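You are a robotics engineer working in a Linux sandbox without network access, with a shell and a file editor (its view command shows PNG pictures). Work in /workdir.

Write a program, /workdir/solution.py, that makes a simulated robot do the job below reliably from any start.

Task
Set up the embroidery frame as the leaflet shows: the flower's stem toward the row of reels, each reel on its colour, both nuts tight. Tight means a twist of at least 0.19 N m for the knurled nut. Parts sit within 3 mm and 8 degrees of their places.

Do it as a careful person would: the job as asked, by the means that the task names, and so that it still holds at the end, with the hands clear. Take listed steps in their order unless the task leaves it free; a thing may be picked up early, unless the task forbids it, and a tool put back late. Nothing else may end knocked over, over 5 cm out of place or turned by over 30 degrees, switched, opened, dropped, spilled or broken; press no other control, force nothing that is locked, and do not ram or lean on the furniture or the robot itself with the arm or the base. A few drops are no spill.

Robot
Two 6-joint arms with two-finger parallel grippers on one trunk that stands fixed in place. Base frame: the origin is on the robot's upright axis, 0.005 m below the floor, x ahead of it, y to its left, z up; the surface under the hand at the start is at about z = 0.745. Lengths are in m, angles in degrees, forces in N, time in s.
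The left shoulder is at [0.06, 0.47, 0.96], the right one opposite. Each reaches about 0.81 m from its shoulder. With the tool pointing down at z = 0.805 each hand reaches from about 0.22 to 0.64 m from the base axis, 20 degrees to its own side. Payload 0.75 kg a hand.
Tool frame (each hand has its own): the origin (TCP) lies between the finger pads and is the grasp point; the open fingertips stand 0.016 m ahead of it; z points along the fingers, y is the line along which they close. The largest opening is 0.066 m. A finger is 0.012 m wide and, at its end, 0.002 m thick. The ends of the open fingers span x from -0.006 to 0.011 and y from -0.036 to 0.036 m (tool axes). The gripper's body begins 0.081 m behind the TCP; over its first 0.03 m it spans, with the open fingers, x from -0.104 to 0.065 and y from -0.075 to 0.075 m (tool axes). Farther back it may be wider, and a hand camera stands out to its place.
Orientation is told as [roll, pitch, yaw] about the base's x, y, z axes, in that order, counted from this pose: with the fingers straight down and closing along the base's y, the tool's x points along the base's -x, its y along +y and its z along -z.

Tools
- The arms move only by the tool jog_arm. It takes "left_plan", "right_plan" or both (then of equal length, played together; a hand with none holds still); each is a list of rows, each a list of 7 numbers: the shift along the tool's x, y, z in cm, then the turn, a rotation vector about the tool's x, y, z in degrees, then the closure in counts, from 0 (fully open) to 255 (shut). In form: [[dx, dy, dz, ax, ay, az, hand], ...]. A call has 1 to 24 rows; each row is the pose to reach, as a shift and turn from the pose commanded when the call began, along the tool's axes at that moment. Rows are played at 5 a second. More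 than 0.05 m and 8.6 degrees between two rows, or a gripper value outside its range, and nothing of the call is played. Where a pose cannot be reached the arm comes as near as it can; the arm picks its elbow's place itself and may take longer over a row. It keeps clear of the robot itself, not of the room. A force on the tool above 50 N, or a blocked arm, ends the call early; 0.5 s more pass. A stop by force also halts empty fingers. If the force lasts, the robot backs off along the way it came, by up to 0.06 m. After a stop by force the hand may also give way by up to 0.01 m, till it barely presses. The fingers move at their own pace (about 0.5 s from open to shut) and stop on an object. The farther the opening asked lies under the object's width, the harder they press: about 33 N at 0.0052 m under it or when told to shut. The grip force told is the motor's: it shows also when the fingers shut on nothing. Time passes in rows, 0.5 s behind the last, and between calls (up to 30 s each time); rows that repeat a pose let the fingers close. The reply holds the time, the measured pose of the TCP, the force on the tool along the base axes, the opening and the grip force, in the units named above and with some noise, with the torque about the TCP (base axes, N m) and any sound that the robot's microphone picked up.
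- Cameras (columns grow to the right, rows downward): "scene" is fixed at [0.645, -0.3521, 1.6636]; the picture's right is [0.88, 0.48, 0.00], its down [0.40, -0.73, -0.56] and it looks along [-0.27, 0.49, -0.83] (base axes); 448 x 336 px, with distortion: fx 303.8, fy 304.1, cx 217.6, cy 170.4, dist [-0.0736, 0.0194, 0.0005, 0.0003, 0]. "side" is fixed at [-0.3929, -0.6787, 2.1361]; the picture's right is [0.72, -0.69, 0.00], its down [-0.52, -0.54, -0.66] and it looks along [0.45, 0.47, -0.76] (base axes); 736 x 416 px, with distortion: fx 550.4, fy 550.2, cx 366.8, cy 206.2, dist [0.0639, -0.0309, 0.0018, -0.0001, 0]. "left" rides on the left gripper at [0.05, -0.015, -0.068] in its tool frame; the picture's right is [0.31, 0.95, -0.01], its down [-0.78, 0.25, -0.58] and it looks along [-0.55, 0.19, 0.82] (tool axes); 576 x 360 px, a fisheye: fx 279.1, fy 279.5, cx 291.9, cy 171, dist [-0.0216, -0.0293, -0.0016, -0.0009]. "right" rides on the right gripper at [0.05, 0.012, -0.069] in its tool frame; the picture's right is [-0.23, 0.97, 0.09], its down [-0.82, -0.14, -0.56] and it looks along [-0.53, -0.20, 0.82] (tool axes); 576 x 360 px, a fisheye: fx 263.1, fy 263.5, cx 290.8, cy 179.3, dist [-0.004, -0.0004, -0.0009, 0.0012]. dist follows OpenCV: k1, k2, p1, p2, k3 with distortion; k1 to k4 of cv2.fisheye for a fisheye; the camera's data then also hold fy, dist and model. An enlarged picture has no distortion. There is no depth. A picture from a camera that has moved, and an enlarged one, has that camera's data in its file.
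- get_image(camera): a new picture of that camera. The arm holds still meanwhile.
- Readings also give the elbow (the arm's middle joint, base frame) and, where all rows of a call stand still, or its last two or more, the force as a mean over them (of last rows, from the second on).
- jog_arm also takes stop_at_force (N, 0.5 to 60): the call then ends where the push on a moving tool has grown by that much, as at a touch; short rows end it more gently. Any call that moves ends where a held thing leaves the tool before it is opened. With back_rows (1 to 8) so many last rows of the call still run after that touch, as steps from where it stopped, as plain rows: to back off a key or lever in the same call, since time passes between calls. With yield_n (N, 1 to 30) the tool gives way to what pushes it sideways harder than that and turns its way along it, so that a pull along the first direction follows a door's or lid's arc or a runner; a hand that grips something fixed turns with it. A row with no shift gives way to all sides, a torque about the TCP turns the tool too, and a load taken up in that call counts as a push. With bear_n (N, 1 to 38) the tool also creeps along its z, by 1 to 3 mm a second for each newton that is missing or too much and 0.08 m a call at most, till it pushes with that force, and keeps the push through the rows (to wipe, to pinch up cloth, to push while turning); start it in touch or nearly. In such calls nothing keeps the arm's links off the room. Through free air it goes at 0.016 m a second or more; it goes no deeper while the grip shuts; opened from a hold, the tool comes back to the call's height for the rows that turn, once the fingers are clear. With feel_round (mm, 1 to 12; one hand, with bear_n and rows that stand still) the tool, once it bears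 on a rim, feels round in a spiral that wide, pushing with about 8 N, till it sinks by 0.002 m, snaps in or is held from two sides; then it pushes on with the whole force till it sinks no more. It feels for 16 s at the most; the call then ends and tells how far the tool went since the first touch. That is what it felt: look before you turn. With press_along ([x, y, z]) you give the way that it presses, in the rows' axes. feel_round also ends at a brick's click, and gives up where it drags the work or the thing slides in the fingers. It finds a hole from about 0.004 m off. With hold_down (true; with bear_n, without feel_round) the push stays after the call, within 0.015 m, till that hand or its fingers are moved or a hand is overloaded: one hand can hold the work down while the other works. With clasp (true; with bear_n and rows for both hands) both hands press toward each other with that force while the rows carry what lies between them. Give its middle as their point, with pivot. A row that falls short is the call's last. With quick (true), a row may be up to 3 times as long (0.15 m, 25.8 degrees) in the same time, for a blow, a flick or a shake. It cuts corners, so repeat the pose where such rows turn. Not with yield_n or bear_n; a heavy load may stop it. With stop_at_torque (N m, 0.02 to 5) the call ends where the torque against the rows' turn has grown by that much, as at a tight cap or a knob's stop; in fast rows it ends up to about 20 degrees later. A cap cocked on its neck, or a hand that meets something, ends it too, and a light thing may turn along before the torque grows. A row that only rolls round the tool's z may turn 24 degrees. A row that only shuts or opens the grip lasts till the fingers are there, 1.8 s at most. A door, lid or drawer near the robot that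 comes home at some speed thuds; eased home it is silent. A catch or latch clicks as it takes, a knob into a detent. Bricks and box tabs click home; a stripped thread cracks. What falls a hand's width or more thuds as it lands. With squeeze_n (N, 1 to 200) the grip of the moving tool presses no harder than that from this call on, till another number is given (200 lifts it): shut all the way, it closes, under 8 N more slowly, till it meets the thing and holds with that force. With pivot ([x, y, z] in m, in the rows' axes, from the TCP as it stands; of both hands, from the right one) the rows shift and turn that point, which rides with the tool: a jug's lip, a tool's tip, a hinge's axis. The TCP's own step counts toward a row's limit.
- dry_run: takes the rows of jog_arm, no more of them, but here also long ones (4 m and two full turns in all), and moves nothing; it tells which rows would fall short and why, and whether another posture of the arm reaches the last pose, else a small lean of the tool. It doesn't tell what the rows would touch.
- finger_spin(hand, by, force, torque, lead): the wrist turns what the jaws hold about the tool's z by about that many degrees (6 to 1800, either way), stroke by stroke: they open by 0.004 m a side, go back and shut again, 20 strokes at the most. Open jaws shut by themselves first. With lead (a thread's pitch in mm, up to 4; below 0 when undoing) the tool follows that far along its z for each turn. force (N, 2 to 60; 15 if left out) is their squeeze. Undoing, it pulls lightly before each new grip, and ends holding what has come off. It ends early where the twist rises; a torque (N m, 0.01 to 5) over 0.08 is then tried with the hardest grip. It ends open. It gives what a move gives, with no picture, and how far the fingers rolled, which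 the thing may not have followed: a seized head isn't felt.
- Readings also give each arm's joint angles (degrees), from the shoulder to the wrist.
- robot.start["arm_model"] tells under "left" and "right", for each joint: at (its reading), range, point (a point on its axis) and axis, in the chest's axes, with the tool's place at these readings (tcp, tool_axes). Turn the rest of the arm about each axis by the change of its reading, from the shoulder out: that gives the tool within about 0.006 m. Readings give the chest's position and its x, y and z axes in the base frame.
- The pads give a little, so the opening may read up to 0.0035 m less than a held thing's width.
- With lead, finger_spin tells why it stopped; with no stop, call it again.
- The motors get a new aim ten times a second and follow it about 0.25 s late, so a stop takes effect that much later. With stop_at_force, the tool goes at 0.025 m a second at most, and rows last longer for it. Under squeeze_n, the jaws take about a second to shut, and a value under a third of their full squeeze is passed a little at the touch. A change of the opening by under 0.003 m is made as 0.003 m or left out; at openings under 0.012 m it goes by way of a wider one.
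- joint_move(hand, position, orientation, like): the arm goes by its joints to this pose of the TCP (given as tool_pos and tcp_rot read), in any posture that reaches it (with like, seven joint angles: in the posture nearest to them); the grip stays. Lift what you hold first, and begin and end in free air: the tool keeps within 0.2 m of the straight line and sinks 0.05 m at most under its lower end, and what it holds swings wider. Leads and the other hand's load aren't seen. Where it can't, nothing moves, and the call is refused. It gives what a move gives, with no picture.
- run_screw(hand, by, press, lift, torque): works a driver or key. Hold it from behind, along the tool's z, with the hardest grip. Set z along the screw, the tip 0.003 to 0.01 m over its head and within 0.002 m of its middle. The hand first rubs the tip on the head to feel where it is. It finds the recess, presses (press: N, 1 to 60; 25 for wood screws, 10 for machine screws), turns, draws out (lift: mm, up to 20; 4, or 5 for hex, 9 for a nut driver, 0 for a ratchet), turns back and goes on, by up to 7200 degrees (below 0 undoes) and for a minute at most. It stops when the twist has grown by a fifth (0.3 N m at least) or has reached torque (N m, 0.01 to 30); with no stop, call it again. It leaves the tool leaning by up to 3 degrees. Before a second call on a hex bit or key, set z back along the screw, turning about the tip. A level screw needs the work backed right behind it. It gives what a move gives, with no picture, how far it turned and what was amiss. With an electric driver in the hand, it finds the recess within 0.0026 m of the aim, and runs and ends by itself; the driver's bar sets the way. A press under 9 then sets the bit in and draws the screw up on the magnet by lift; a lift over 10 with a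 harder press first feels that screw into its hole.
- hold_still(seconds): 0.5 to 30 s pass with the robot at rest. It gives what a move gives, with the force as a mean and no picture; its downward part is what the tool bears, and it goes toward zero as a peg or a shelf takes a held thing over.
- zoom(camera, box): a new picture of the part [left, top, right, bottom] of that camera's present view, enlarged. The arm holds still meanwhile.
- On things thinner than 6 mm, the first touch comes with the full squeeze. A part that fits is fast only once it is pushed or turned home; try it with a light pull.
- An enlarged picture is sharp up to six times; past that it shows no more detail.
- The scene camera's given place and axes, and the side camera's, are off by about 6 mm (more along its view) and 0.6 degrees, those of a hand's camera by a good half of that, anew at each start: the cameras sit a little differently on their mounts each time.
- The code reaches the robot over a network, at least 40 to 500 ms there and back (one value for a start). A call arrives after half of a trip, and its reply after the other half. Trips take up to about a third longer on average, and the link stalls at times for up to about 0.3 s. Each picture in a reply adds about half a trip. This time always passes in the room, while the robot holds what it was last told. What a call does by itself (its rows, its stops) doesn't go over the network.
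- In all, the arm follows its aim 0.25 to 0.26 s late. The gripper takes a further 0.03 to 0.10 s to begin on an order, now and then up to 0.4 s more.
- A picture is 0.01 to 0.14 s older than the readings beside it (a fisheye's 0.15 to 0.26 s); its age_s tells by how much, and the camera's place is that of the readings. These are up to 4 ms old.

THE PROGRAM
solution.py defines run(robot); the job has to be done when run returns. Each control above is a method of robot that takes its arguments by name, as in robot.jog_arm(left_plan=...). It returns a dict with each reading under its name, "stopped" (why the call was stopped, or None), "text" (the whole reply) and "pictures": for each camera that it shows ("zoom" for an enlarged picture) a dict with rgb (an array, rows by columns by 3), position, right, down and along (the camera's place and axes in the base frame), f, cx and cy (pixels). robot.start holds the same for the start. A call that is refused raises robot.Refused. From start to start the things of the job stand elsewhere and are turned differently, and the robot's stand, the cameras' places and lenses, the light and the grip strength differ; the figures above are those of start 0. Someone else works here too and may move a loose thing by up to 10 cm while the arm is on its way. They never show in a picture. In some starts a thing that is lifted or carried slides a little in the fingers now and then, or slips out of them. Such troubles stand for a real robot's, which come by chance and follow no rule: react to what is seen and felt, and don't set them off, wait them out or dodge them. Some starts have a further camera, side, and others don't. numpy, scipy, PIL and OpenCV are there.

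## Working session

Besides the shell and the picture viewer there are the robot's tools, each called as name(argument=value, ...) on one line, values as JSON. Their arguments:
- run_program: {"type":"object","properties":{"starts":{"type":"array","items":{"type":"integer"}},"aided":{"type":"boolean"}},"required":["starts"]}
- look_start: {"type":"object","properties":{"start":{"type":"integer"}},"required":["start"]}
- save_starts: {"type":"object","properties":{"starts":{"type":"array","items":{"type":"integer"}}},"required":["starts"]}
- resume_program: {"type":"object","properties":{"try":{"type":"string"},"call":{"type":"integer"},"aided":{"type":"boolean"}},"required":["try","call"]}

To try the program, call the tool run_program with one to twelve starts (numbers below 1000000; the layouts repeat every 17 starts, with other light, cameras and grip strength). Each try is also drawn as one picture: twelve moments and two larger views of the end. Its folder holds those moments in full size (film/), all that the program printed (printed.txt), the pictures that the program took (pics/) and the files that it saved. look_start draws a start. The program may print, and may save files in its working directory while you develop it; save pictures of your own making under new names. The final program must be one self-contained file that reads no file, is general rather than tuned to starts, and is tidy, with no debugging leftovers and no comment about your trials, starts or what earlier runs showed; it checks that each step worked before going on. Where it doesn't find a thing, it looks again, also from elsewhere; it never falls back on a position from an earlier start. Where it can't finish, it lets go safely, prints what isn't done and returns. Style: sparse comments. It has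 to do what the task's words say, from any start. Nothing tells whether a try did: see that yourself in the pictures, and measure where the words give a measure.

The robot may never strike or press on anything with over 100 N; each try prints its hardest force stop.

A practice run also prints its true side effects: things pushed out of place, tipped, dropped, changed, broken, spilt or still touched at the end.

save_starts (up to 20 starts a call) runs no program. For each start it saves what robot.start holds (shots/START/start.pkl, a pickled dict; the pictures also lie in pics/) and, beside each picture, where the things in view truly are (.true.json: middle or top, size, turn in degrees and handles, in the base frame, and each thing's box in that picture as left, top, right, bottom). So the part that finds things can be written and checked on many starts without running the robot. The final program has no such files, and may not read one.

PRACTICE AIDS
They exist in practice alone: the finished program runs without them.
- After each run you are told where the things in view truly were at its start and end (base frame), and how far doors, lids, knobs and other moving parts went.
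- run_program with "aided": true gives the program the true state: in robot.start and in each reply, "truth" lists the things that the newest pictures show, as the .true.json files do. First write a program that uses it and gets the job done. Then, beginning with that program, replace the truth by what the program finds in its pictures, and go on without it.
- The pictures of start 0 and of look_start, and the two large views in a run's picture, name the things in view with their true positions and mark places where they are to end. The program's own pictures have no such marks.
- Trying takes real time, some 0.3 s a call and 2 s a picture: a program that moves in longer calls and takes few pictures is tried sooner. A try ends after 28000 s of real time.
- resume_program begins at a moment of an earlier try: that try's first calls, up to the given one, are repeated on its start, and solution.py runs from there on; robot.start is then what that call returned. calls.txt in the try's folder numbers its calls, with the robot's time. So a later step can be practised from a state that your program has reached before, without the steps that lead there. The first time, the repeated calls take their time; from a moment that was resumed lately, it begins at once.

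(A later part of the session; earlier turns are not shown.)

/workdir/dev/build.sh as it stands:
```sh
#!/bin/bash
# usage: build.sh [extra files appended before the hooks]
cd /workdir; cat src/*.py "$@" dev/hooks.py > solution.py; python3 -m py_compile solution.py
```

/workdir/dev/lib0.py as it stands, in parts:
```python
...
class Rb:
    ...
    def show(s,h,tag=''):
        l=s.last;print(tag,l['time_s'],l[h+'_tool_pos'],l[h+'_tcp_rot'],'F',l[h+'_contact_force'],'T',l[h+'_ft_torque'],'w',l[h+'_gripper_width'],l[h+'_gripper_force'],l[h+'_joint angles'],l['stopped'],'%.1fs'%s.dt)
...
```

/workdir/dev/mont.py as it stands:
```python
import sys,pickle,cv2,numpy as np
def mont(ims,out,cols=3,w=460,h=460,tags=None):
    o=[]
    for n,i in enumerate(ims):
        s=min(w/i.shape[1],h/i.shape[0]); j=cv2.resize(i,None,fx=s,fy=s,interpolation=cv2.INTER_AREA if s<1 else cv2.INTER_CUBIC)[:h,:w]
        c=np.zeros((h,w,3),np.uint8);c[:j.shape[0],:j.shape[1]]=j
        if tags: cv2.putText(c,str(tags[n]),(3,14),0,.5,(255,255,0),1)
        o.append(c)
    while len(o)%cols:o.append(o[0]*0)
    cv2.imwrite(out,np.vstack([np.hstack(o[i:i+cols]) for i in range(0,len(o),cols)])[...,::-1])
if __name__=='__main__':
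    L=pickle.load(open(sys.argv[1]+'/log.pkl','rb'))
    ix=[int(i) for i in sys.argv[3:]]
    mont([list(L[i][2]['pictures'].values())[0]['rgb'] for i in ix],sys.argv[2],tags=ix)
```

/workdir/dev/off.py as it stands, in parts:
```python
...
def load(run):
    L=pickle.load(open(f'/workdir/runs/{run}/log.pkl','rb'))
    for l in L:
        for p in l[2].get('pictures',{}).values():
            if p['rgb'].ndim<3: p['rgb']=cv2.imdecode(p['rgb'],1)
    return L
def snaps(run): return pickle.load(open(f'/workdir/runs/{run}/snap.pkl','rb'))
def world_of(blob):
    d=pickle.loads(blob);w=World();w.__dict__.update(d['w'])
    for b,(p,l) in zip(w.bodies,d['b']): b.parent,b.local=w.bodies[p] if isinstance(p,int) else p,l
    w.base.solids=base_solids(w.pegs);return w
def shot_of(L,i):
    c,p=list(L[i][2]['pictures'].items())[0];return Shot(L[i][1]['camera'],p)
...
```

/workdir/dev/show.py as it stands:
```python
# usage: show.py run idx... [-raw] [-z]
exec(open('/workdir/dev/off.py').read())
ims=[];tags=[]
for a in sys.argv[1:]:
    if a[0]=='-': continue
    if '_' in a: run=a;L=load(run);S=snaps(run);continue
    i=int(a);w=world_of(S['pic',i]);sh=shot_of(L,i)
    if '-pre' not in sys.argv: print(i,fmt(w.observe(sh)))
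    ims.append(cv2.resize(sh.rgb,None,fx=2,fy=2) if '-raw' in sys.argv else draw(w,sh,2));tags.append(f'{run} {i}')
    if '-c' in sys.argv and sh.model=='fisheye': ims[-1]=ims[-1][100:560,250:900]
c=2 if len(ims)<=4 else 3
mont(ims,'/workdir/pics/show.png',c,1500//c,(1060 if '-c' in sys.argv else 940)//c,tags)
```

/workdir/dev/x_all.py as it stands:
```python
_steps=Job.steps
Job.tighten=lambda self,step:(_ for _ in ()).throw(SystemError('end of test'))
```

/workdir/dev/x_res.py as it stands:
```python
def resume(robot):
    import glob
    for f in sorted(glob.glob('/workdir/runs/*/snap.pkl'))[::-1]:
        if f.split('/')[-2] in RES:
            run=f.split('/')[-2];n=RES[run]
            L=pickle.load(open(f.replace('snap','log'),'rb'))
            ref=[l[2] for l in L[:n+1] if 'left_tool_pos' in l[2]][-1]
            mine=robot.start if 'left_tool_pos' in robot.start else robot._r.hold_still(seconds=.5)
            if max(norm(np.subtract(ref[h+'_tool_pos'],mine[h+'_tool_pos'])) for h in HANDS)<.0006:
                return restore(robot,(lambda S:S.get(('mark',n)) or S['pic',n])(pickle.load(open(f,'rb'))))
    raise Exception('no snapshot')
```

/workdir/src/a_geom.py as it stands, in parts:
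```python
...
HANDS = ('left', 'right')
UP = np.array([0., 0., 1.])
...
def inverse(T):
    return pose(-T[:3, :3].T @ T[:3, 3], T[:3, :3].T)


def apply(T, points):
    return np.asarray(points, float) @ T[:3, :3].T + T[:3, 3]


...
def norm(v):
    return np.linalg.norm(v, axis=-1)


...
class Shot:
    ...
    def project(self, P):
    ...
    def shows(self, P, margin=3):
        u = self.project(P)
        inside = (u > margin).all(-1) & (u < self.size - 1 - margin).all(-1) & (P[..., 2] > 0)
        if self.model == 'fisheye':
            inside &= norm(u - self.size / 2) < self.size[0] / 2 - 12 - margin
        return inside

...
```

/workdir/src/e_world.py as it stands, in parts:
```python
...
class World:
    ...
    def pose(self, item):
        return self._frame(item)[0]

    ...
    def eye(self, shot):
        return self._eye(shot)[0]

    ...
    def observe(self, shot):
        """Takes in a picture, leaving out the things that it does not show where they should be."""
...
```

```bash
cd /workdir && cat src/j_job.py
```

```text
# ---------------------------------------------------------------- the job

SNUG, TIGHT = .13, (.29, .25, .21)
THREADED = ('post', 'cradle', 'ring')
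# The points of the wide parts that each have to sink for the part to be on.
PROBES = {'cradle': circle(.09, 2), 'ring': circle(.09, 2), 'hoop': circle(.05, 4)}

# A part's place on the base, and the height of the pin or rim over which it goes there, in mm.
Step = collections.namedtuple('Step', 'body at height mouth')


def weights(across, up, tilt, turn):
    return np.diag(1 / spread(across, up, tilt, turn))


def probes(body):
    return level(PROBES.get(body.kind, np.zeros((1, 2))), 0)


class Job(Scout):
    def __init__(self, robot):
        super().__init__(robot)
        self.tight = set()

    def align(self, arm, present, target, W, tries=5):
        """Corrects the arm until a pose that it carries is at the target, within the weights' reciprocals."""
        for k in range(tries):
            error = gap(present(), target)
            if norm(W @ error) < 1.2 + .15 * k:
                break
            arm.nudge(error, present()[:3, 3], W)
        return norm(W @ gap(present(), target)) < 3

    def shake(self, body, amount):
        """Allows for a held part having moved between the pads."""
        pad = inverse(self.world.pose(body)) @ self.world.pose(body.parent) @ pose(PAD)
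        self.world.loosen(body.slot, np.array([1.5 * MM, .5 * MM, 1.5 * MM, 2 * DEG, 3 * DEG, 1.5 * DEG]) * amount, pad)

    def watch(self, arm, body, loosen):
        """Whether the hand's camera finds a part at its estimated place, or near it."""
        shot = self.rig.picture(arm.hand)
        return body in self.study(shot) or Sight(self.world, shot).retrieve(body, loosen)

    def check_hold(self, arm, body, amount=1.):
        self.shake(body, amount)
        if arm.width < .003 or not self.watch(arm, body, lambda: self.shake(body, 3.5)):
            raise Trouble(f'the {body.kind} is not in the fingers as it should be')
        slide = self.world.x[body.slot]
        pad = apply(inverse(body.local), PAD)
        if norm(apply(twist(slide), pad) - pad) > .009 or norm(slide[3:5]) > 15 * DEG:
            raise Trouble(f'the {body.kind} has slid in the fingers')

    def clamp(self, arm, body, width):
        arm.grip(0)
        if abs(arm.width - width + .001) > .004:
            raise Trouble(f'the fingers closed to {arm.width / MM:.1f} mm on the {body.kind}')

    def pick(self, arm, body, carry):
        world = self.world
        relative = inverse(world.pose(body)) @ carry.source
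        depth = (HEIGHT[body.kind] - HOLDS[body.kind][0] + 10 * np.sin(lean(carry.source))) * MM * world.scale

        def target():
            return world.pose(body) @ relative @ carry.grasp.tool

        def pad():
            return arm.tool @ pose(PAD)

        self.travel(arm, raised(target(), depth + .02))
        arm.grip(carry.grasp.width + .012)
        world.jolt(body, spread(1.5, 0, 0, 1))
        if not self.watch(arm, body, lambda: world.jolt(body, spread(5, 0, 0, 5))):
            raise Trouble(f'the {body.kind} is not where it was')
        if norm(gap(target(), carry.source @ carry.grasp.tool)[:3]) > .015:
            return False
        arm.line(raised(target(), depth + .004))
        self.align(arm, pad, raised(target(), depth + .004) @ pose(PAD), weights(1.8, 4, 2, 3))
        arm.line(raised(target(), .001), .005)
        if not self.align(arm, pad, target() @ pose(PAD), weights(.9, .8, 2, 3), 7):
            raise Trouble(f'the fingers do not get round the {body.kind}')
        self.clamp(arm, body, carry.grasp.width)
        world.put(body, arm.hand, world.pose(body) @ relative, np.zeros(6))
        return True

    def move(self, arm, body, T):
        """The tool's pose that has a held part at T."""
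        return T @ inverse(self.world.pose(body)) @ arm.tool

    def locate(self, arm, body, mouth):
        """Looks at a held part against the base, from further cameras if need be; tells whether it is in a mouth."""
        world = self.world
        world.jolt(world.base, spread(.8, 0, 0, .35))
        self.check_hold(arm, body, .5)
        point = world.pose(body)[:3, 3]
        for camera in [HANDS[arm.hand == 'left']] + self.rig.fixed:
            if (camera in world.anchored and world.doubt(body, world.base, point) > .25 * MM
                    and world.in_sight(self.rig.lenses[camera], body) > .25 and self.caught(body, mouth()).any()):
                world.observe(self.rig.close_up(camera, point, .13 if body.kind in WALLS else .07))
        return not self.caught(body, mouth()).any()

    def caught(self, body, mouth):
        """How far the probes of a part that have not sunk into a mouth lie from their places; zero for the others."""
        miss = apply(self.world.pose(body), probes(body)) - apply(mouth, probes(body))
        return miss * (miss[:, 2] + norm(miss[:, :2]) > (.3 if body.kind == 'nut' else -1.5) * MM)[:, None]

    def thrust(self, arm, body, mouth, aside, accuracy):
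        """Lines a part up over a mouth and lowers it by the shoulder alone, which is exact."""
        world = self.world
        arc = jacobian(arm.hand, arm.q, mouth()[:3, 3])[:, 1]
        arc /= arc[2]

        def hover():
            return pose(mouth()[:3, 3] + [*aside, 0] + arc[:3] * .0055, rot(arc[3:] * .0055) @ mouth()[:3, :3])

        W = weights(accuracy, 2.5, 1, {1: 2, 2: .7 * accuracy}.get(HOLDS[body.kind][1], 15))
        W[[0, 1, 3, 4, 5], 2] = -(W @ arc)[[0, 1, 3, 4, 5]]
        if abs(gap(world.pose(body), hover())[2]) > .003:
            arm.line(self.move(arm, body, hover()), .005)
        if self.locate(arm, body, mouth):
            return True
        self.align(arm, lambda: world.pose(body), hover(), W, 9)
        sink = gap(world.pose(body), raised(mouth(), -.0065))[2]
        step = np.eye(6)[1] * sink / jacobian(arm.hand, arm.q, mouth()[:3, 3])[2, 1]
        arm.follow([arm.q + step * k / 5 for k in range(1, 6)], learn=False)
        return self.locate(arm, body, mouth)

    def coax(self, arm, body, mouth):
        """Slides a part that rests on the edge of a mouth toward its middle, pressing lightly."""
        T = self.world.pose(body)
        push, levers = -unit(self.caught(body, mouth()) * [1, 1, 0]), probes(body) @ T[:3, :3].T
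        shift, turn = push.mean(0), np.cross(levers, push)[:, 2].sum() / ((levers ** 2).sum() + 1e-9)
        time = np.arange(1, 19)
        ways, depths = np.interp(time, (0, 10, 18), (0, .0035, .001)), np.interp(time, (0, 10, 18), (.0005, .0025, .006))
        arm.along([pose(shift * way - UP * depth) @ turned(arm.tool, T[:3, 3], turn * way)
                   for way, depth in zip(ways, depths)], learn=False)
        self.locate(arm, body, mouth)

    def enter(self, arm, body, goal, drop):
        """Starts a part on its pins or in its recess, and takes it past the shoulder below the rods' threads."""
        stages = [(drop, .4, iter(np.vstack([np.zeros((3, 2)), circle(1.5 * MM, 5)])))]
        if body.kind in THREADED:
            asides = np.vstack([np.zeros((3, 2)), circle(.5 * MM, 5), circle(.8 * MM, 4)])
            stages.append((drop - THREAD * MM * self.world.scale, .28, iter(asides)))
        while left := [stage for stage in stages if self.caught(body, goal(stage[0])).any()]:
            height, accuracy, asides = left[0]
            aside, mouth = next(asides, None), functools.partial(goal, height)
            if aside is None:
                raise Trouble(f'the {body.kind} does not go on')
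            if not self.thrust(arm, body, mouth, aside, accuracy):
                self.coax(arm, body, mouth)

    def release(self, arm, body, parent, T):
        world = self.world
        short = max(gap(T, world.pose(body))[2], 0) / MM
        arm.grip(arm.width + .012)
        world.put(body, parent, T, spread(1.5, 1 + short, 1, 2) if parent else spread(2, 0, 0, 2))
        arm.line(above(arm.hand, arm.tool, .05), .007)
        world.jolt(world.base, spread(1, 0, 0, .4) * bool(parent))
        if not self.watch(arm, body, lambda: world.jolt(body, spread(3, 6, 3, 4) if parent else spread(8, 0, 0, 8))):
            raise Trouble(f'the {body.kind} is not where it was put')

    def lower(self, arm, body, T):
        for _ in range(3):
            arm.line(self.move(arm, body, raised(T, -.001)), .004, learn=False)
            if gap(T, self.world.pose(body))[2] < .002:
                break

    def turn(self, arm, nut, angle, step, torque, shift=np.zeros(3)):
        """Screws a held nut down by an angle, bearing on the base; tells whether the twist rose to the torque."""
        parts = np.linspace(0, 1, max(round(angle / step), 1) + 1)[1:]
        point = self.world.pose(nut)[:3, 3]
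        sinks = PITCH * MM * angle / (2 * np.pi) * parts + np.minimum(np.arange(len(parts)) + 1, 3) * MM
        if lean(arm.tool) > 175.5 * DEG:
            path = arm.q + np.outer(parts * angle, np.eye(6)[5])
            path[:, 1] -= sinks / jacobian(arm.hand, arm.q, point)[2, 1]
            return arm.follow(path, learn=False, stop_at_torque=torque)
        return arm.along([pose(shift * part - UP * sink) @ turned(arm.tool, point, -angle * part)
                          for part, sink in zip(parts, sinks)], learn=False, stop_at_torque=torque)

    def tighten(self, step):
        """Runs a nut down in strokes until it is snug, then turns it on slowly until it is tight."""
        world, nut = self.world, step.body
        arm, first, notches = self.planner.stroke(self.arms.values(), nut, self.seat(step))
        width, home, snug, stops = 2 * RADIUS['nut'] * MM * world.scale, world.pose(nut)[:3, 3], False, 0

        def start(notch=0):
            return pose(world.pose(nut)[:3, 3], rot_z(-notch * NOTCH)) @ first

        def look():
            world.jolt(world.base, spread(1.5, 0, 0, 3 if stops else .7))
            world.jolt(nut, spread(.1, .3 + notches / 50, .1, 0))
            if not self.watch(arm, nut, lambda: world.jolt(nut, spread(1, 3, 3, 0))):
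                raise Trouble('the nut is not on its rod')

        self.travel(self.use(arm.hand), raised(start(notches // 2), .03))
        arm.grip(width + .014)
        look()
        arm.line(raised(start(notches // 2), .003), .005)
        for _ in range(12 + 600 // notches):
            done = round((heading(first @ inverse(arm.tool)) + 2 * NOTCH) % (2 * np.pi) / NOTCH) - 2
            arm.along([raised(start(k), .003) for k in range(done, 0, -1)] + [start()])
            look()
            if not self.align(arm, lambda: arm.tool @ pose(PAD), start() @ pose(PAD), weights(.9, 1, 1.2, 6)):
                continue
            self.clamp(arm, nut, width)
            if snug and self.sits(step):
                if self.turn(arm, nut, min(notches * NOTCH, 24 * DEG), 1.5 * DEG, TIGHT[:stops][-1]):
                    self.tight.add(nut)
                snug = False
            else:
                drift = np.clip(home - world.pose(nut)[:3, 3], -.002, .002) * [1, 1, 0]
                snug = self.turn(arm, nut, notches * NOTCH, NOTCH, SNUG + .05 * bool(snug), drift)
                stops = stops + 1 if snug else 0
            arm.grip(width + .014)
            if not arm.synchronous:
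                arm.synchronise()
            if nut in self.tight:
                arm.line(above(arm.hand, arm.tool, .05), .007)
                return look()
        raise Trouble('the nut does not get tight')

    def seat(self, step):
        return self.world.pose(self.world.base) @ pose(np.array([*step.at, step.height]) * MM * self.world.scale)

    def sits(self, step):
        body = step.body
        if not body.known or body.missed or body.parent is not self.world.base:
            return False
        T = inverse(self.seat(step)) @ self.world.pose(body)
        period = 2 * np.pi / HOLDS[body.kind][1]
        return (norm(T[:2, 3]) < .003 and T[2, 3] < .0022 and lean(T) < 5 * DEG
                and (body.kind not in WALLS or lean(T) < 1.8 * DEG and abs(wrap(heading(T), period)) < 5 * DEG))

    def done(self, step):
        return self.sits(step) and (step.body.kind != 'nut' or step.body in self.tight)

    def advance(self, step):
        """Does the next thing that a step needs."""
        world, body = self.world, step.body
        drop = (step.mouth - step.height) * MM * world.scale
        nearest = min(turns(self.seat(step), HOLDS[body.kind][1]), key=lambda T: norm(gap(T, world.pose(body))))
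        miss = apply(world.pose(body), probes(body)) - apply(nearest, probes(body))
        started = body.kind in (*THREADED, 'nut') and (np.abs(miss) < [.003, .003, drop + MM]).all()
        if body.kind == 'nut' and started:
            return self.tighten(step)
        lift = drop - LEAD_IN * MM if body.kind == 'nut' else 0
        carry, direct = self.planner.carry(body, raised(self.seat(step), lift))
        parent = world.base if started or carry.goal[2, 3] > world.table + .01 else None
        seat, former = inverse(world.pose(parent)) @ (nearest if started else carry.goal), body.parent
        arm = self.use(carry.hand)

        def goal(height):
            return raised(world.pose(parent) @ seat, height)

        if not self.pick(arm, body, carry):
            return
        source = world.pose(body)
        try:
            if not started:
                arm.line(above(arm.hand, arm.tool, .03), .006)
                self.check_hold(arm, body)
                self.travel(arm, self.move(arm, body, goal((drop - lift) * direct + .02)))
                self.check_hold(arm, body)
                if parent and parent.missed:
                    raise Trouble('the base is not where it was')
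            if direct or started:
                self.enter(arm, body, goal, drop - lift)
        except Trouble:
            if arm.width > .003 and not started:
                self.travel(arm, self.move(arm, body, raised(source, .02)))
                self.lower(arm, body, source)
                self.release(arm, body, former, source)
            raise
        if direct and body.kind == 'nut':
            self.turn(arm, body, self.planner.sweep(arm, body, arm.tool, -1) * NOTCH, NOTCH, SNUG)
        else:
            self.lower(arm, body, goal(0))
        self.release(arm, body, parent, goal(0))

    def let_go(self):
        for arm in self.arms.values():
            body = self.load(arm)
            if not arm.opening:
                arm.grip(arm.width + .012)
            if body:
                self.world.put(body, None, pose([*self.world.pose(body)[:2, 3], self.world.table]), np.zeros(6))
                body.missed = True

    def install(self, step):
        failures = 0
        for _ in range(12):
            try:
                self.search()
                if self.done(step):
                    return
                if not step.body.known:
                    raise Trouble(f'the {step.body.kind} is nowhere to be seen')
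                self.advance(step)
            except Trouble:
                failures += 1 if step.body.known else 3
                if failures > 5:
                    raise
                self.let_go()
                step.body.missed = True
                if failures in (2, 3) and not step.body.known or failures in (2, 4):
                    self.survey()
        raise Trouble(f'the {step.body.kind} does not stay at its place')

    def steps(self):
        world, middle, shelf = self.world, np.mean(RODS, 0), BOARD_TOP + HEIGHT['post']
        ears = shelf + HEIGHT['cradle']
        return [*(Step(*world.all(colour), at, BOARD_TOP, PEG_TOP) for colour, at in zip(world.pegs or FLOSS, PEGS)),
                Step(*world.all('cushion'), WELL, BOARD_TOP, WELL_TOP),
                *(Step(body, at, BOARD_TOP, ROD_TOP) for body, at in zip(world.all('post'), RODS)),
                Step(*world.all('cradle'), middle, shelf, ROD_TOP),
                Step(*world.all('hoop'), middle, shelf + LEDGE, shelf + RIM),
                Step(*world.all('ring'), middle, ears, ROD_TOP),
                *(Step(body, at, ears + HEIGHT['ring'], ROD_TOP) for body, at in zip(world.all('nut'), RODS))]

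    def withdraw(self):
        self.let_go()
        for arm in self.arms.values():
            with contextlib.suppress(Trouble):
                self.park(arm)


def run(robot):
    job = Job(robot)
    try:
        job.survey()
        for step in job.steps():
            job.install(step)
    except Trouble as trouble:
        print(f'Stopped: {trouble}.')
    job.withdraw()
    left = [step.body.kind + ' reel' * (step.body.kind in FLOSS) for step in job.steps() if not job.done(step)]
    print('Not done: ' + ', '.join(left) + '.' if left else 'The frame is set up.')
```

```bash
cd /workdir && cat hooks.py x_all.py x_res.py build.sh; cat show.py
```

```text
cat: hooks.py: No such file or directory
cat: x_all.py: No such file or directory
cat: x_res.py: No such file or directory
cat: build.sh: No such file or directory
cat: show.py: No such file or directory
```

```bash
cd /workdir && ls . dev && cd dev && cat hooks.py x_all.py x_res.py build.sh; cat show.py
```

```text
.:
__pycache__
dev
o1.txt
o2.txt
ov.py
ov2.py
pics
runs
shots
solution.py
src
start0
t.py
t2.py

dev:
V.pkl
brief.py
build.sh
cush.py
dims.pkl
ed.py
find_test.py
fit_dims.py
hooks.py
ident.py
joint.py
kin.py
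lag2.py
lagfit.py
lib0.py
lib1.py
mont.py
moved.py
off.py
plan_test.py
plot.py
poses.pkl
rel.py
shapes_dev.py
show.py
tone_test.py
tq.py
x_1.py
x_all.py
x_res.py
x_survey.py


# ======== practice hooks (not in the final program)
import pickle, traceback, time, os, sys
np.set_printoptions(precision=1, suppress=True, linewidth=200)
cv2.setNumThreads(1)
NAMES={'hoop frame base':'base','frame post':'post','hoop cradle':'cradle','hooped flower embroidery':'hoop','clamp ring':'ring','yellow floss reel':'yellow','green floss reel':'green','pink floss reel':'pink','pincushion':'cushion','knurled nut':'nut','embroidery frame leaflet':'leaflet'}
U6=np.array([MM]*3+[DEG]*3)
class Recorder:
    def __init__(self, robot):
        self._r, self.start, self.Refused, self.log = robot, robot.start, robot.Refused, [('start', {}, robot.start)]
        self.truth=[];self.n=0;self.t=0
    def __getattr__(self, name):
        def call(**k):
            try: r = getattr(self._r, name)(**k)
            except self.Refused as e:
                self.log.append((name, k, {'refused': str(e)})); dbg('REFUSED', name, e); raise
            self.n+=1;self.t=r.get('time_s',self.t)
            if r.get('pictures'):
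                self.truth=r.get('truth',[])
                for t in self.truth:
                    if t['name'] in NAMES and t['tilt']>20 and (key:=(t['name'],round(t['centre'][0],2),round(t['centre'][1],2))) not in SEEN: SEEN.add(key);dbg('TIPPED',t['name'],t['centre'],t['tilt'])
            if r.get('stopped'): dbg('STOPPED',name,r['stopped'].split(';')[0])
            extra=[l for l in r['text'].split('\n') if l and not l.startswith(('left_','right_','time_s','chest')) and 'joints allow' not in l and 'stopped in' not in l]
            if name not in('get_image','zoom','joint_move') and (name!='jog_arm' or extra): dbg('TEXT',name,extra)
            self.log.append((name, k, r)); return r
        return call
REC = JOB = OUT = None;SEEN=set()
def dbg(*a):
    print(f'[{REC.n} {REC.t:.0f}s]',*a,file=OUT,flush=True)
def nm(it): return it if isinstance(it,str) else it.kind
def true_of(b):
    w=JOB.world;T=w.pose(b);c=apply(T,UP*(ROD_TOP if b.kind=='base' else HEIGHT[b.kind])*MM*w.scale/2)
    ts=[t for t in REC.truth if NAMES.get(t['name'])==b.kind]
    if not ts: return None,c
    return min(ts,key=lambda t:norm(t['centre']-c)),c
def err(b):
    if not b.known: return 'unknown'
    t,c=true_of(b)
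    if t is None: return ''
    tb,cb=true_of(JOB.world.base)
    if tb: JOB.off=cb-tb['centre']
    T=JOB.world.pose(b)
    return f"{b.kind} err {(c-t['centre']-getattr(JOB,'off',0))/MM} tilt {np.arccos(min(T[2,2],1))/DEG:.1f}/{t['tilt']}"+(f" yaw {heading(T)/DEG:.1f}/{t['yaw']}" if b.kind in WALLS else '')
def wrapm(cls,name,after=None,before=None):
    f=getattr(cls,name,None)
    if f is None: return
    def g(*a,**k):
        if before: before(*a,**k)
        r=f(*a,**k)
        if after: after(r,*a,**k)
        return r
    setattr(cls,name,g)
def snapshot():
    w=JOB.world;ix=lambda p:w.bodies.index(p) if isinstance(p,Body) else p
    return pickle.dumps(dict(w={k:v for k,v in w.__dict__.items() if k not in('bodies','base')},b=[(ix(b.parent),b.local) for b in w.bodies],missed=[b.missed for b in w.bodies],
        a={h:{k:v for k,v in a.__dict__.items() if k not in('rig','world')} for h,a in JOB.arms.items()},parked=JOB.parked,tight=[ix(b) for b in getattr(JOB,'tight',[])],lens={c:{k:v for k,v in s.__dict__.items() if k not in('soft','rgb')} for c,s in JOB.rig.lenses.items()},fixed=JOB.rig.fixed))
def restore(robot,blob):
    global JOB
    d=pickle.loads(blob);rig=Rig.__new__(Rig);rig.robot,rig.world,rig.last,rig.fixed=robot,World(),{},d['fixed'];w=rig.world;w.__dict__.update(d['w'])
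    for b,(p,l) in zip(w.bodies,d['b']): b.parent,b.local=w.bodies[p] if isinstance(p,int) else p,l
    for b,m in zip(w.bodies,d.get('missed',[])): b.missed=m
    w.base.solids=base_solids(w.pegs);rig.lenses={}
    for c,v in d['lens'].items(): s=rig.lenses[c]=Shot.__new__(Shot);s.__dict__.update(v)
    rig.arms={h:Arm(rig,h) for h in HANDS}
    for h,v in d['a'].items(): rig.arms[h].__dict__.update(v)
    real=globals()['Rig'];globals()['Rig']=lambda r:rig;JOB=Job(robot);globals()['Rig']=real;JOB.parked=d['parked'];JOB.tight={w.bodies[i] for i in d.get('tight',[])};return JOB
SNAP={}
def mark(tag): SNAP[('mark',REC.n)]=snapshot();dbg('=== MARK',tag)
def setjob(r,self,*a): globals()['JOB']=self
wrapm(Scout,'__init__',setjob)
for _n in('picture','close_up'): wrapm(Rig,_n,lambda *a,**k:JOB and SNAP.__setitem__(('pic',len(REC.log)-1),snapshot()))
wrapm(World,'observe',lambda r,w,sh,*a,**k:dbg('  see',sh.camera,'z' if sh.model is None else '',' '.join(f'{nm(k)[:4]}:{v[0]:.2f}/{v[1]}' for k,v in r.items()),*[f'| {err(b)} doubt {w.doubt(b,w.base,w.pose(b)[:3,3])/MM:.2f}' for b in w.bodies if b.known and b.parent in HANDS]))
wrapm(Sight,'anchor',lambda r,s:dbg('  anchor',s.shot.camera,r))
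wrapm(Sight,'find',lambda r,s,b,*a,**k:r and dbg('  found',b.kind,err(b) if b.kind!='leaflet' else ''))
wrapm(Planner,'carry',lambda r,p,b,*a,**k:dbg('carry',b.kind,r[0].hand,f'cost {r[0].cost:.1f} tilt {np.arcsin(-r[0].grasp.tool[2,0])/DEG:.0f}',r[1],r[0].goal[:3,3].round(3).tolist()))
wrapm(Arm,'nudge',None,lambda a,e,*x,**k:dbg('    nudge',e/U6))
wrapm(Arm,'grip',lambda r,a,*x,**k:dbg('  grip',a.hand,f'{a.opening/MM:.1f} -> {a.width/MM:.1f}',a.rig.last[a.hand+'_gripper_force']))
wrapm(Arm,'follow',lambda r,a,path,*x,**k:dbg('    moved',a.hand,len(path),'miss',gap(forward(a.hand,path[-1]),forward(a.hand,a.q))/U6,'F',a.rig.last[a.hand+'_contact_force']))
def seated(j,s):
    if not s.body.known: return 'unknown'
    return gap(j.seat(s),j.world.pose(s.body)@pose(R=rot_z(0 if s.body.kind=='hoop' else heading(j.world.pose(j.world.base))-heading(j.world.pose(s.body)))))/U6
wrapm(Job,'advance',lambda r,j,s:dbg('seat error',seated(j,s),j.done(s)),lambda j,s:mark('advance '+nm(s.body)))
def tn(b):
    t=true_of(b)[0];tb=true_of(JOB.world.base)[0]
    return t and (t['centre'][2],t['yaw'],t['tilt']),tb and (tb['centre'][:2],tb['yaw'])
wrapm(Job,'turn',lambda r,j,arm,n,a,s,t,*x:dbg(f'turn {a/DEG:.0f} {t} stop {bool(r)} w {arm.width} Tz',j.rig.last[arm.hand+'_ft_torque'][2],'before',tn(n)))
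wrapm(Planner,'stroke',lambda r,*a:dbg('stroke',r[0].hand,f'tilt {np.arcsin(-r[1][2,0])/DEG:.0f}',r[2]))
wrapm(Job,'release',lambda r,j,arm,b,*a,**k:dbg('placed',err(b),j.world.x[b.slot]/U6))
def rel(j,b,m):
    T=j.world.pose(b);v=T[:3,3]-SHOULDER[b.parent];return (apply(T,probes(b))-apply(m(),probes(b)))@rot_z(np.arctan2(v[1],v[0]))/MM
wrapm(Job,'thrust',lambda r,j,arm,b,m,a,acc:dbg('thrust',b.kind,acc,a/MM,r,*rel(j,b,m)))
wrapm(Job,'coax',lambda r,j,arm,b,m:dbg('coax',b.kind,not j.caught(b,m()).any(),*rel(j,b,m)))
wrapm(Sight,'retrieve',lambda r,s,b,*a:dbg('RETRIEVE',b.kind,r,err(b)))
wrapm(Scout,'survey',lambda r,s:dbg('surveyed',f'scale {s.world.scale:.3f}',sorted(s.world.anchored)),lambda s:dbg('SURVEY'))
wrapm(Scout,'study',lambda r,s,sh:(m:=[b.kind for b in s.world.bodies if b.missed and b.known]) and dbg('MISSED',m))
wrapm(Job,'enter',lambda *a,**k:dbg('entered'),lambda *a,**k:dbg('enter'))
_init=Trouble.__init__
Trouble.__init__=lambda self,*a:(_init(self,*a),dbg('TROUBLE',*a))[0]
_run = run
def run(robot):
    global REC, OUT
    REC = Recorder(robot); t = time.time(); OUT=open('dbg.txt','w')
    try: _run(REC)
    except Exception: print(traceback.format_exc()[-150:]);dbg(traceback.format_exc())
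    if JOB: mark('end')
    for l in REC.log:
        for p in l[2].get('pictures',{}).values(): p['rgb']=cv2.imencode('.png',p['rgb'])[1]
    pickle.dump(REC.log, open('log.pkl', 'wb'));pickle.dump(SNAP,open('snap.pkl','wb'))
    print('calls %d, real %.0f s, cpu %.0f s' % (REC.n,time.time() - t, time.process_time()))
_steps=Job.steps
Job.tighten=lambda self,step:(_ for _ in ()).throw(SystemError('end of test'))
def resume(robot):
    import glob
    for f in sorted(glob.glob('/workdir/runs/*/snap.pkl'))[::-1]:
        if f.split('/')[-2] in RES:
            run=f.split('/')[-2];n=RES[run]
            L=pickle.load(open(f.replace('snap','log'),'rb'))
            ref=[l[2] for l in L[:n+1] if 'left_tool_pos' in l[2]][-1]
            mine=robot.start if 'left_tool_pos' in robot.start else robot._r.hold_still(seconds=.5)
            if max(norm(np.subtract(ref[h+'_tool_pos'],mine[h+'_tool_pos'])) for h in HANDS)<.0006:
                return restore(robot,(lambda S:S.get(('mark',n)) or S['pic',n])(pickle.load(open(f,'rb'))))
    raise Exception('no snapshot')
#!/bin/bash
# usage: build.sh [extra files appended before the hooks]
cd /workdir; cat src/*.py "$@" dev/hooks.py > solution.py; python3 -m py_compile solution.py
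# usage: show.py run idx... [-raw] [-z]
exec(open('/workdir/dev/off.py').read())
ims=[];tags=[]
for a in sys.argv[1:]:
    if a[0]=='-': continue
    if '_' in a: run=a;L=load(run);S=snaps(run);continue
    i=int(a);w=world_of(S['pic',i]);sh=shot_of(L,i)
    if '-pre' not in sys.argv: print(i,fmt(w.observe(sh)))
    ims.append(cv2.resize(sh.rgb,None,fx=2,fy=2) if '-raw' in sys.argv else draw(w,sh,2));tags.append(f'{run} {i}')
    if '-c' in sys.argv and sh.model=='fisheye': ims[-1]=ims[-1][100:560,250:900]
c=2 if len(ims)<=4 else 3
mont(ims,'/workdir/pics/show.png',c,1500//c,(1060 if '-c' in sys.argv else 940)//c,tags)
```

```bash
cd /workdir && grep -n "MARK\|TROUBLE\|RETRIEVE" runs/020_start16/dbg.txt | tail -20; awk -F'[][ ]' '$2>=345 && $2<=376' runs/020_start16/dbg.txt | grep -v moved
```

```text
48:[30 71s] === MARK advance yellow
85:[57 112s] === MARK advance pink
124:[86 153s] === MARK advance green
162:[114 196s] === MARK advance cushion
194:[138 231s] === MARK advance post
216:[155 260s] === MARK advance post
269:[195 321s] === MARK advance post
317:[229 368s] === MARK advance cradle
326:[237 388s] RETRIEVE cradle True cradle err [ 2.  -0.   0.5] tilt 0.0/0 yaw 84.1/-96.0
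328:[237 388s] === MARK advance cradle
395:[282 446s] === MARK advance hoop
430:[309 488s] === MARK advance ring
479:[346 546s] === MARK advance nut
491:[357 569s] RETRIEVE nut False nut err [-1.8 -1.   0.7] tilt 0.2/0
492:[357 569s] TROUBLE the nut is not in the fingers as it should be
504:[367 586s] === MARK advance nut
514:[375 598s] RETRIEVE nut False nut err [-1.8  0.   1.1] tilt 0.3/0
515:[375 598s] TROUBLE the nut is not in the fingers as it should be
566:[421 691s] TROUBLE the right camera does not find the base
568:[422 696s] === MARK end
[346 546s]   see left  base:0.81/181 crad:0.60/54 ring:0.74/226 hoop:0.60/82 cush:0.69/23 pink:0.87/27 gree:0.63/10 yell:0.63/27 post:0.97/8 left:0.93/43
[346 546s] placed ring err [ 0.5 -0.5 -0.2] tilt 0.1/0 yaw 95.2/-85.0 [ 0.3 -0.7 -0.2 -0.1 -0.1  0.1]
[346 546s] seat error [ 0.6  0.3 -0.2  0.1 -0.1 -0. ] True
[346 546s] === MARK advance nut
[346 546s] carry nut right cost 0.2 tilt -9 False [0.26, -0.07, 0.737]
[348 555s]   grip left 66.0 -> 66.0 0.1
[351 563s]   grip right 39.8 -> 39.6 0.0
[352 563s]   see right  nut:0.47/52 righ:0.97/47 nut:0.73/44
[355 567s]   grip right 0.0 -> 26.4 32.7
[357 569s]   see right  righ:0.94/38 nut:0.34/68 nut:0.63/44 | nut err [-1.8 -1.   0.7] tilt 0.2/0 doubt 1.78
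[357 569s] RETRIEVE nut False nut err [-1.8 -1.   0.7] tilt 0.2/0
[357 569s] TROUBLE the nut is not in the fingers as it should be
[361 578s]   grip right 38.4 -> 38.5 0.1
[363 580s]   see right  base:0.01/1 nut:0.63/46 nut:0.41/39 righ:0.97/46
[363 580s] placed nut err [-1.6 -0.6  0.6] tilt 0.0/0 [-0.3  0.3 -0.  -0.  -0.  -0. ]
[366 586s]   grip right 66.0 -> 66.0 0.2
[367 586s]   see right  base:0.70/78 cush:0.12/13 pink:0.75/3 gree:0.67/14 nut:0.62/23 nut:0.51/22 righ:0.98/49
[367 586s] === MARK advance nut
[367 586s] carry nut right cost 0.2 tilt -9 False [0.26, -0.07, 0.736]
[369 593s]   grip right 39.8 -> 40.0 0.0
[370 593s]   see right  nut:0.43/53 righ:1.00/47 nut:0.71/45
[373 597s]   grip right 0.0 -> 26.4 33.1
[375 598s]   see right  nut:0.30/71 righ:0.96/35 nut:0.69/46 | nut err [-1.8  0.   1.1] tilt 0.3/0 doubt 1.72
[375 598s] RETRIEVE nut False nut err [-1.8  0.   1.1] tilt 0.3/0
[375 598s] TROUBLE the nut is not in the fingers as it should be
```

```bash
cd /workdir && export OMP_NUM_THREADS=1 OPENBLAS_NUM_THREADS=1 && cat dev/off.py && python3 dev/show.py -c 020_start16 352 357 && cp pics/show.png pics/show_a.png && python3 dev/show.py -c -raw 020_start16 352 357
```

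```text
import sys,pickle,time,glob;sys.path.insert(0,'/workdir/dev')
for f in sorted(glob.glob('/workdir/src/*.py')): exec(compile(open(f).read(),f,'exec'))
from mont import mont
np.set_printoptions(precision=2,suppress=True,linewidth=200)
NAMES={'hoop frame base':'base','frame post':'post','hoop cradle':'cradle','hooped flower embroidery':'hoop','clamp ring':'ring','yellow floss reel':'yellow','green floss reel':'green','pink floss reel':'pink','pincushion':'cushion','knurled nut':'nut','embroidery frame leaflet':'leaflet'}
def load(run):
    L=pickle.load(open(f'/workdir/runs/{run}/log.pkl','rb'))
    for l in L:
        for p in l[2].get('pictures',{}).values():
            if p['rgb'].ndim<3: p['rgb']=cv2.imdecode(p['rgb'],1)
    return L
def snaps(run): return pickle.load(open(f'/workdir/runs/{run}/snap.pkl','rb'))
def world_of(blob):
    d=pickle.loads(blob);w=World();w.__dict__.update(d['w'])
    for b,(p,l) in zip(w.bodies,d['b']): b.parent,b.local=w.bodies[p] if isinstance(p,int) else p,l
    w.base.solids=base_solids(w.pegs);return w
def shot_of(L,i):
    c,p=list(L[i][2]['pictures'].items())[0];return Shot(L[i][1]['camera'],p)
class Fake:
    def __init__(s,L): s.start=L[0][2]
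def truths(L):
    th={}
    for n,k,r in L:
        for t in r.get('truth',[]):
            if t['name'] in NAMES: th.setdefault((t['name'],tuple(np.round(t['centre'],2))),t)
    return [(NAMES[t['name']],pose([*t['centre'][:2],t['foot_top_z'][0]],rot_z(t['yaw']*DEG)),t) for t in th.values()]
def draw(w,sh,z=1):
    items,pl,_=w.scene(sh);im=cv2.resize(sh.rgb,None,fx=z,fy=z,interpolation=cv2.INTER_CUBIC)
    E=Edges(sh,pl,[i for i,it in enumerate(items) if it is not None])
    if len(E.owner)==0: return im
    off,st=E.search(sh,4)
    for p,o in zip(E.pixels,np.abs(off).min(1)):
        cv2.circle(im,tuple(np.round((p+.5)*z-.5).astype(int)),1 if z<2 else 2,(0,255,0) if o<1 else (0,0,255) if o<5 else (255,0,0),-1)
    return im
def name(it): return it if isinstance(it,str) else it.kind
def fmt(sc): return ' '.join(f'{name(k)}:{v[0]:.2f}/{v[1]}' for k,v in sc.items())
352 nut:0.47/52 right:0.97/47 nut:0.73/44
357 right:0.94/38 nut:0.34/68 nut:0.63/44
352 nut:0.47/52 right:0.97/47 nut:0.73/44
357 right:0.94/38 nut:0.34/68 nut:0.63/44
```

View /workdir/pics/show_a.png

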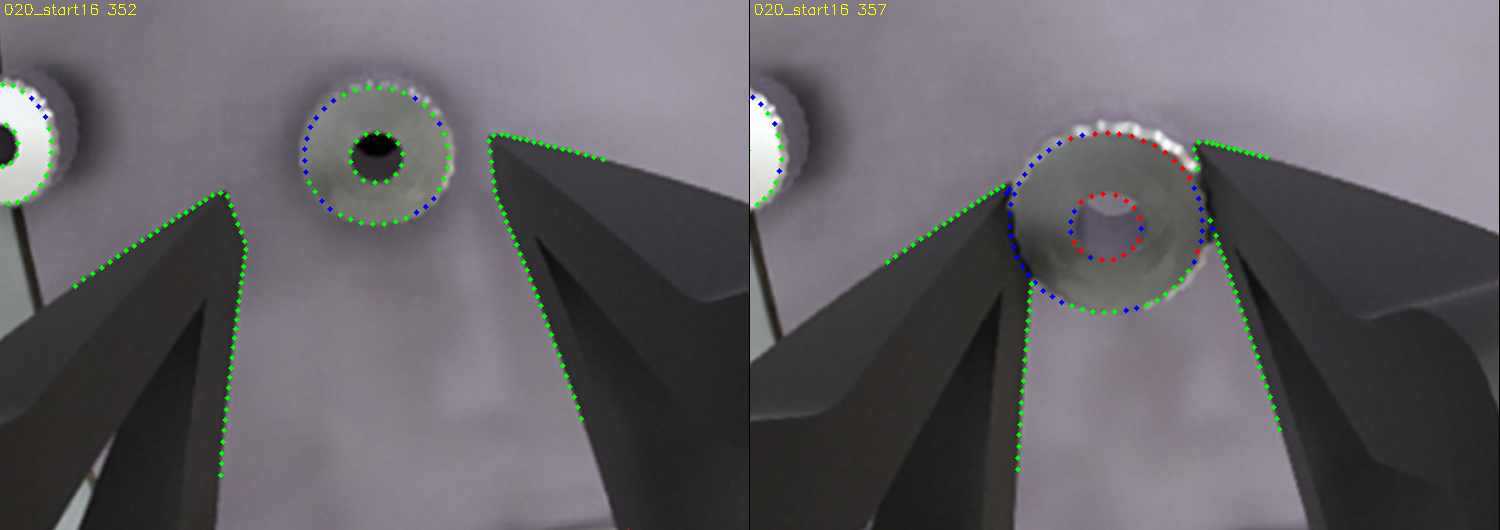

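View /workdir/pics/show.png

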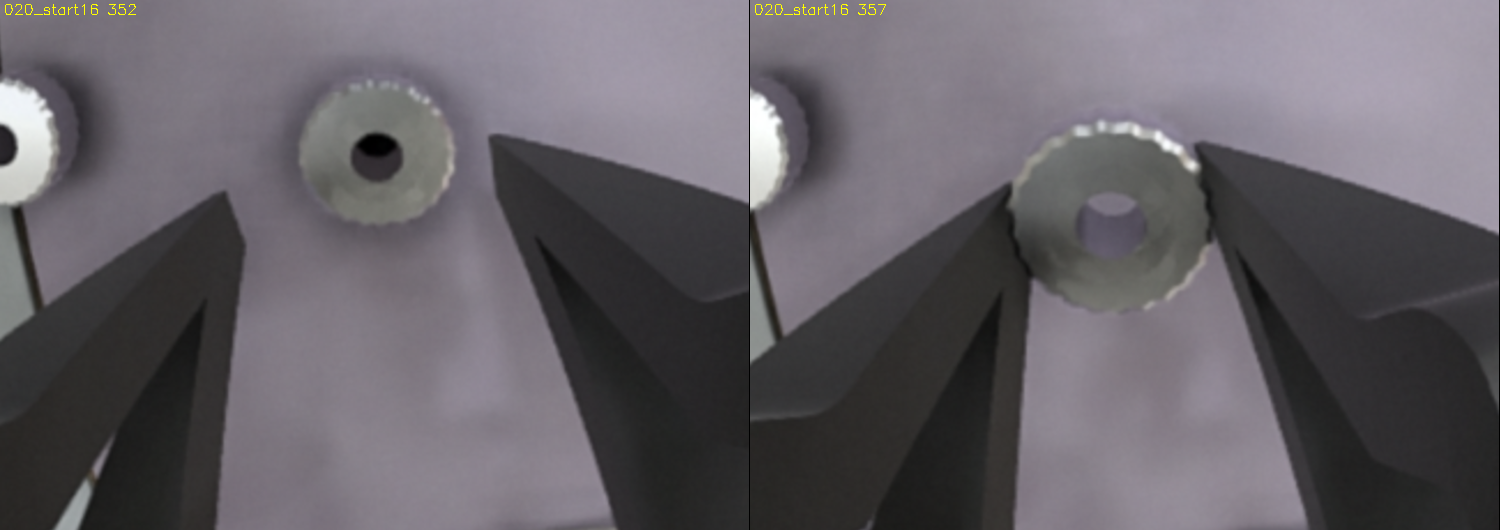

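```bash
cd /workdir && export OMP_NUM_THREADS=1 OPENBLAS_NUM_THREADS=1 && cat dev/mont.py && cat > dev/nuts.py <<'EOF'
exec(open('/workdir/dev/off.py').read())
import os
D=[]
for run in sorted(os.listdir('/workdir/runs')):
    if not run.startswith(('020','018')): continue
    L=load(run);S=snaps(run)
    for (k,i),blob in S.items():
        if k!='pic': continue
        sh=shot_of(L,i)
        if sh.camera not in HANDS or sh.model!='fisheye': continue
        w=world_of(blob)
        if sh.camera not in w.anchored: continue
        for j,b in enumerate(w.bodies):
            if b.kind=='nut' and b.known:
                P=apply(inverse(w.eye(sh)),apply(w.pose(b),UP*.015))
                if sh.shows(P,15) and norm(P)<.2: D.append((run,i,j,b.parent in HANDS,b.parent is w.base,blob,L[i]))
pickle.dump(D,open('/tmp/nuts.pkl','wb'))
print(len(D),sum(d[3] for d in D),sum(d[4] for d in D))
ims=[];tags=[];seen={}
for run,i,j,held,on,blob,l in D:
    key=(run,j,held,on);seen[key]=seen.get(key,0)+1
    if seen[key] not in ((1,3) if held else (2,) if on else ()): continue
    w=world_of(blob);sh=shot_of({i:l},i);b=w.bodies[j]
    P=apply(inverse(w.eye(sh)),apply(w.pose(b),UP*.015));u=sh.project(P);r=int(.022*sh.focal[0]/norm(P))
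    ims.append(cv2.resize(cv2.getRectSubPix(sh.rgb,(2*r,2*r),tuple(map(float,u))),(180,180),interpolation=cv2.INTER_CUBIC));tags.append(f'{run[1:3]}_{run[9:]} {i} {w.observe(sh).get(b,(0,0))[0]:.2f}')
mont(ims,'/workdir/pics/show.png',8,180,180,tags)
EOF
python3 dev/nuts.py
```

```text
import sys,pickle,cv2,numpy as np
def mont(ims,out,cols=3,w=460,h=460,tags=None):
    o=[]
    for n,i in enumerate(ims):
        s=min(w/i.shape[1],h/i.shape[0]); j=cv2.resize(i,None,fx=s,fy=s,interpolation=cv2.INTER_AREA if s<1 else cv2.INTER_CUBIC)[:h,:w]
        c=np.zeros((h,w,3),np.uint8);c[:j.shape[0],:j.shape[1]]=j
        if tags: cv2.putText(c,str(tags[n]),(3,14),0,.5,(255,255,0),1)
        o.append(c)
    while len(o)%cols:o.append(o[0]*0)
    cv2.imwrite(out,np.vstack([np.hstack(o[i:i+cols]) for i in range(0,len(o),cols)])[...,::-1])
if __name__=='__main__':
    L=pickle.load(open(sys.argv[1]+'/log.pkl','rb'))
    ix=[int(i) for i in sys.argv[3:]]
    mont([list(L[i][2]['pictures'].values())[0]['rgb'] for i in ix],sys.argv[2],tags=ix)
397 92 113
```

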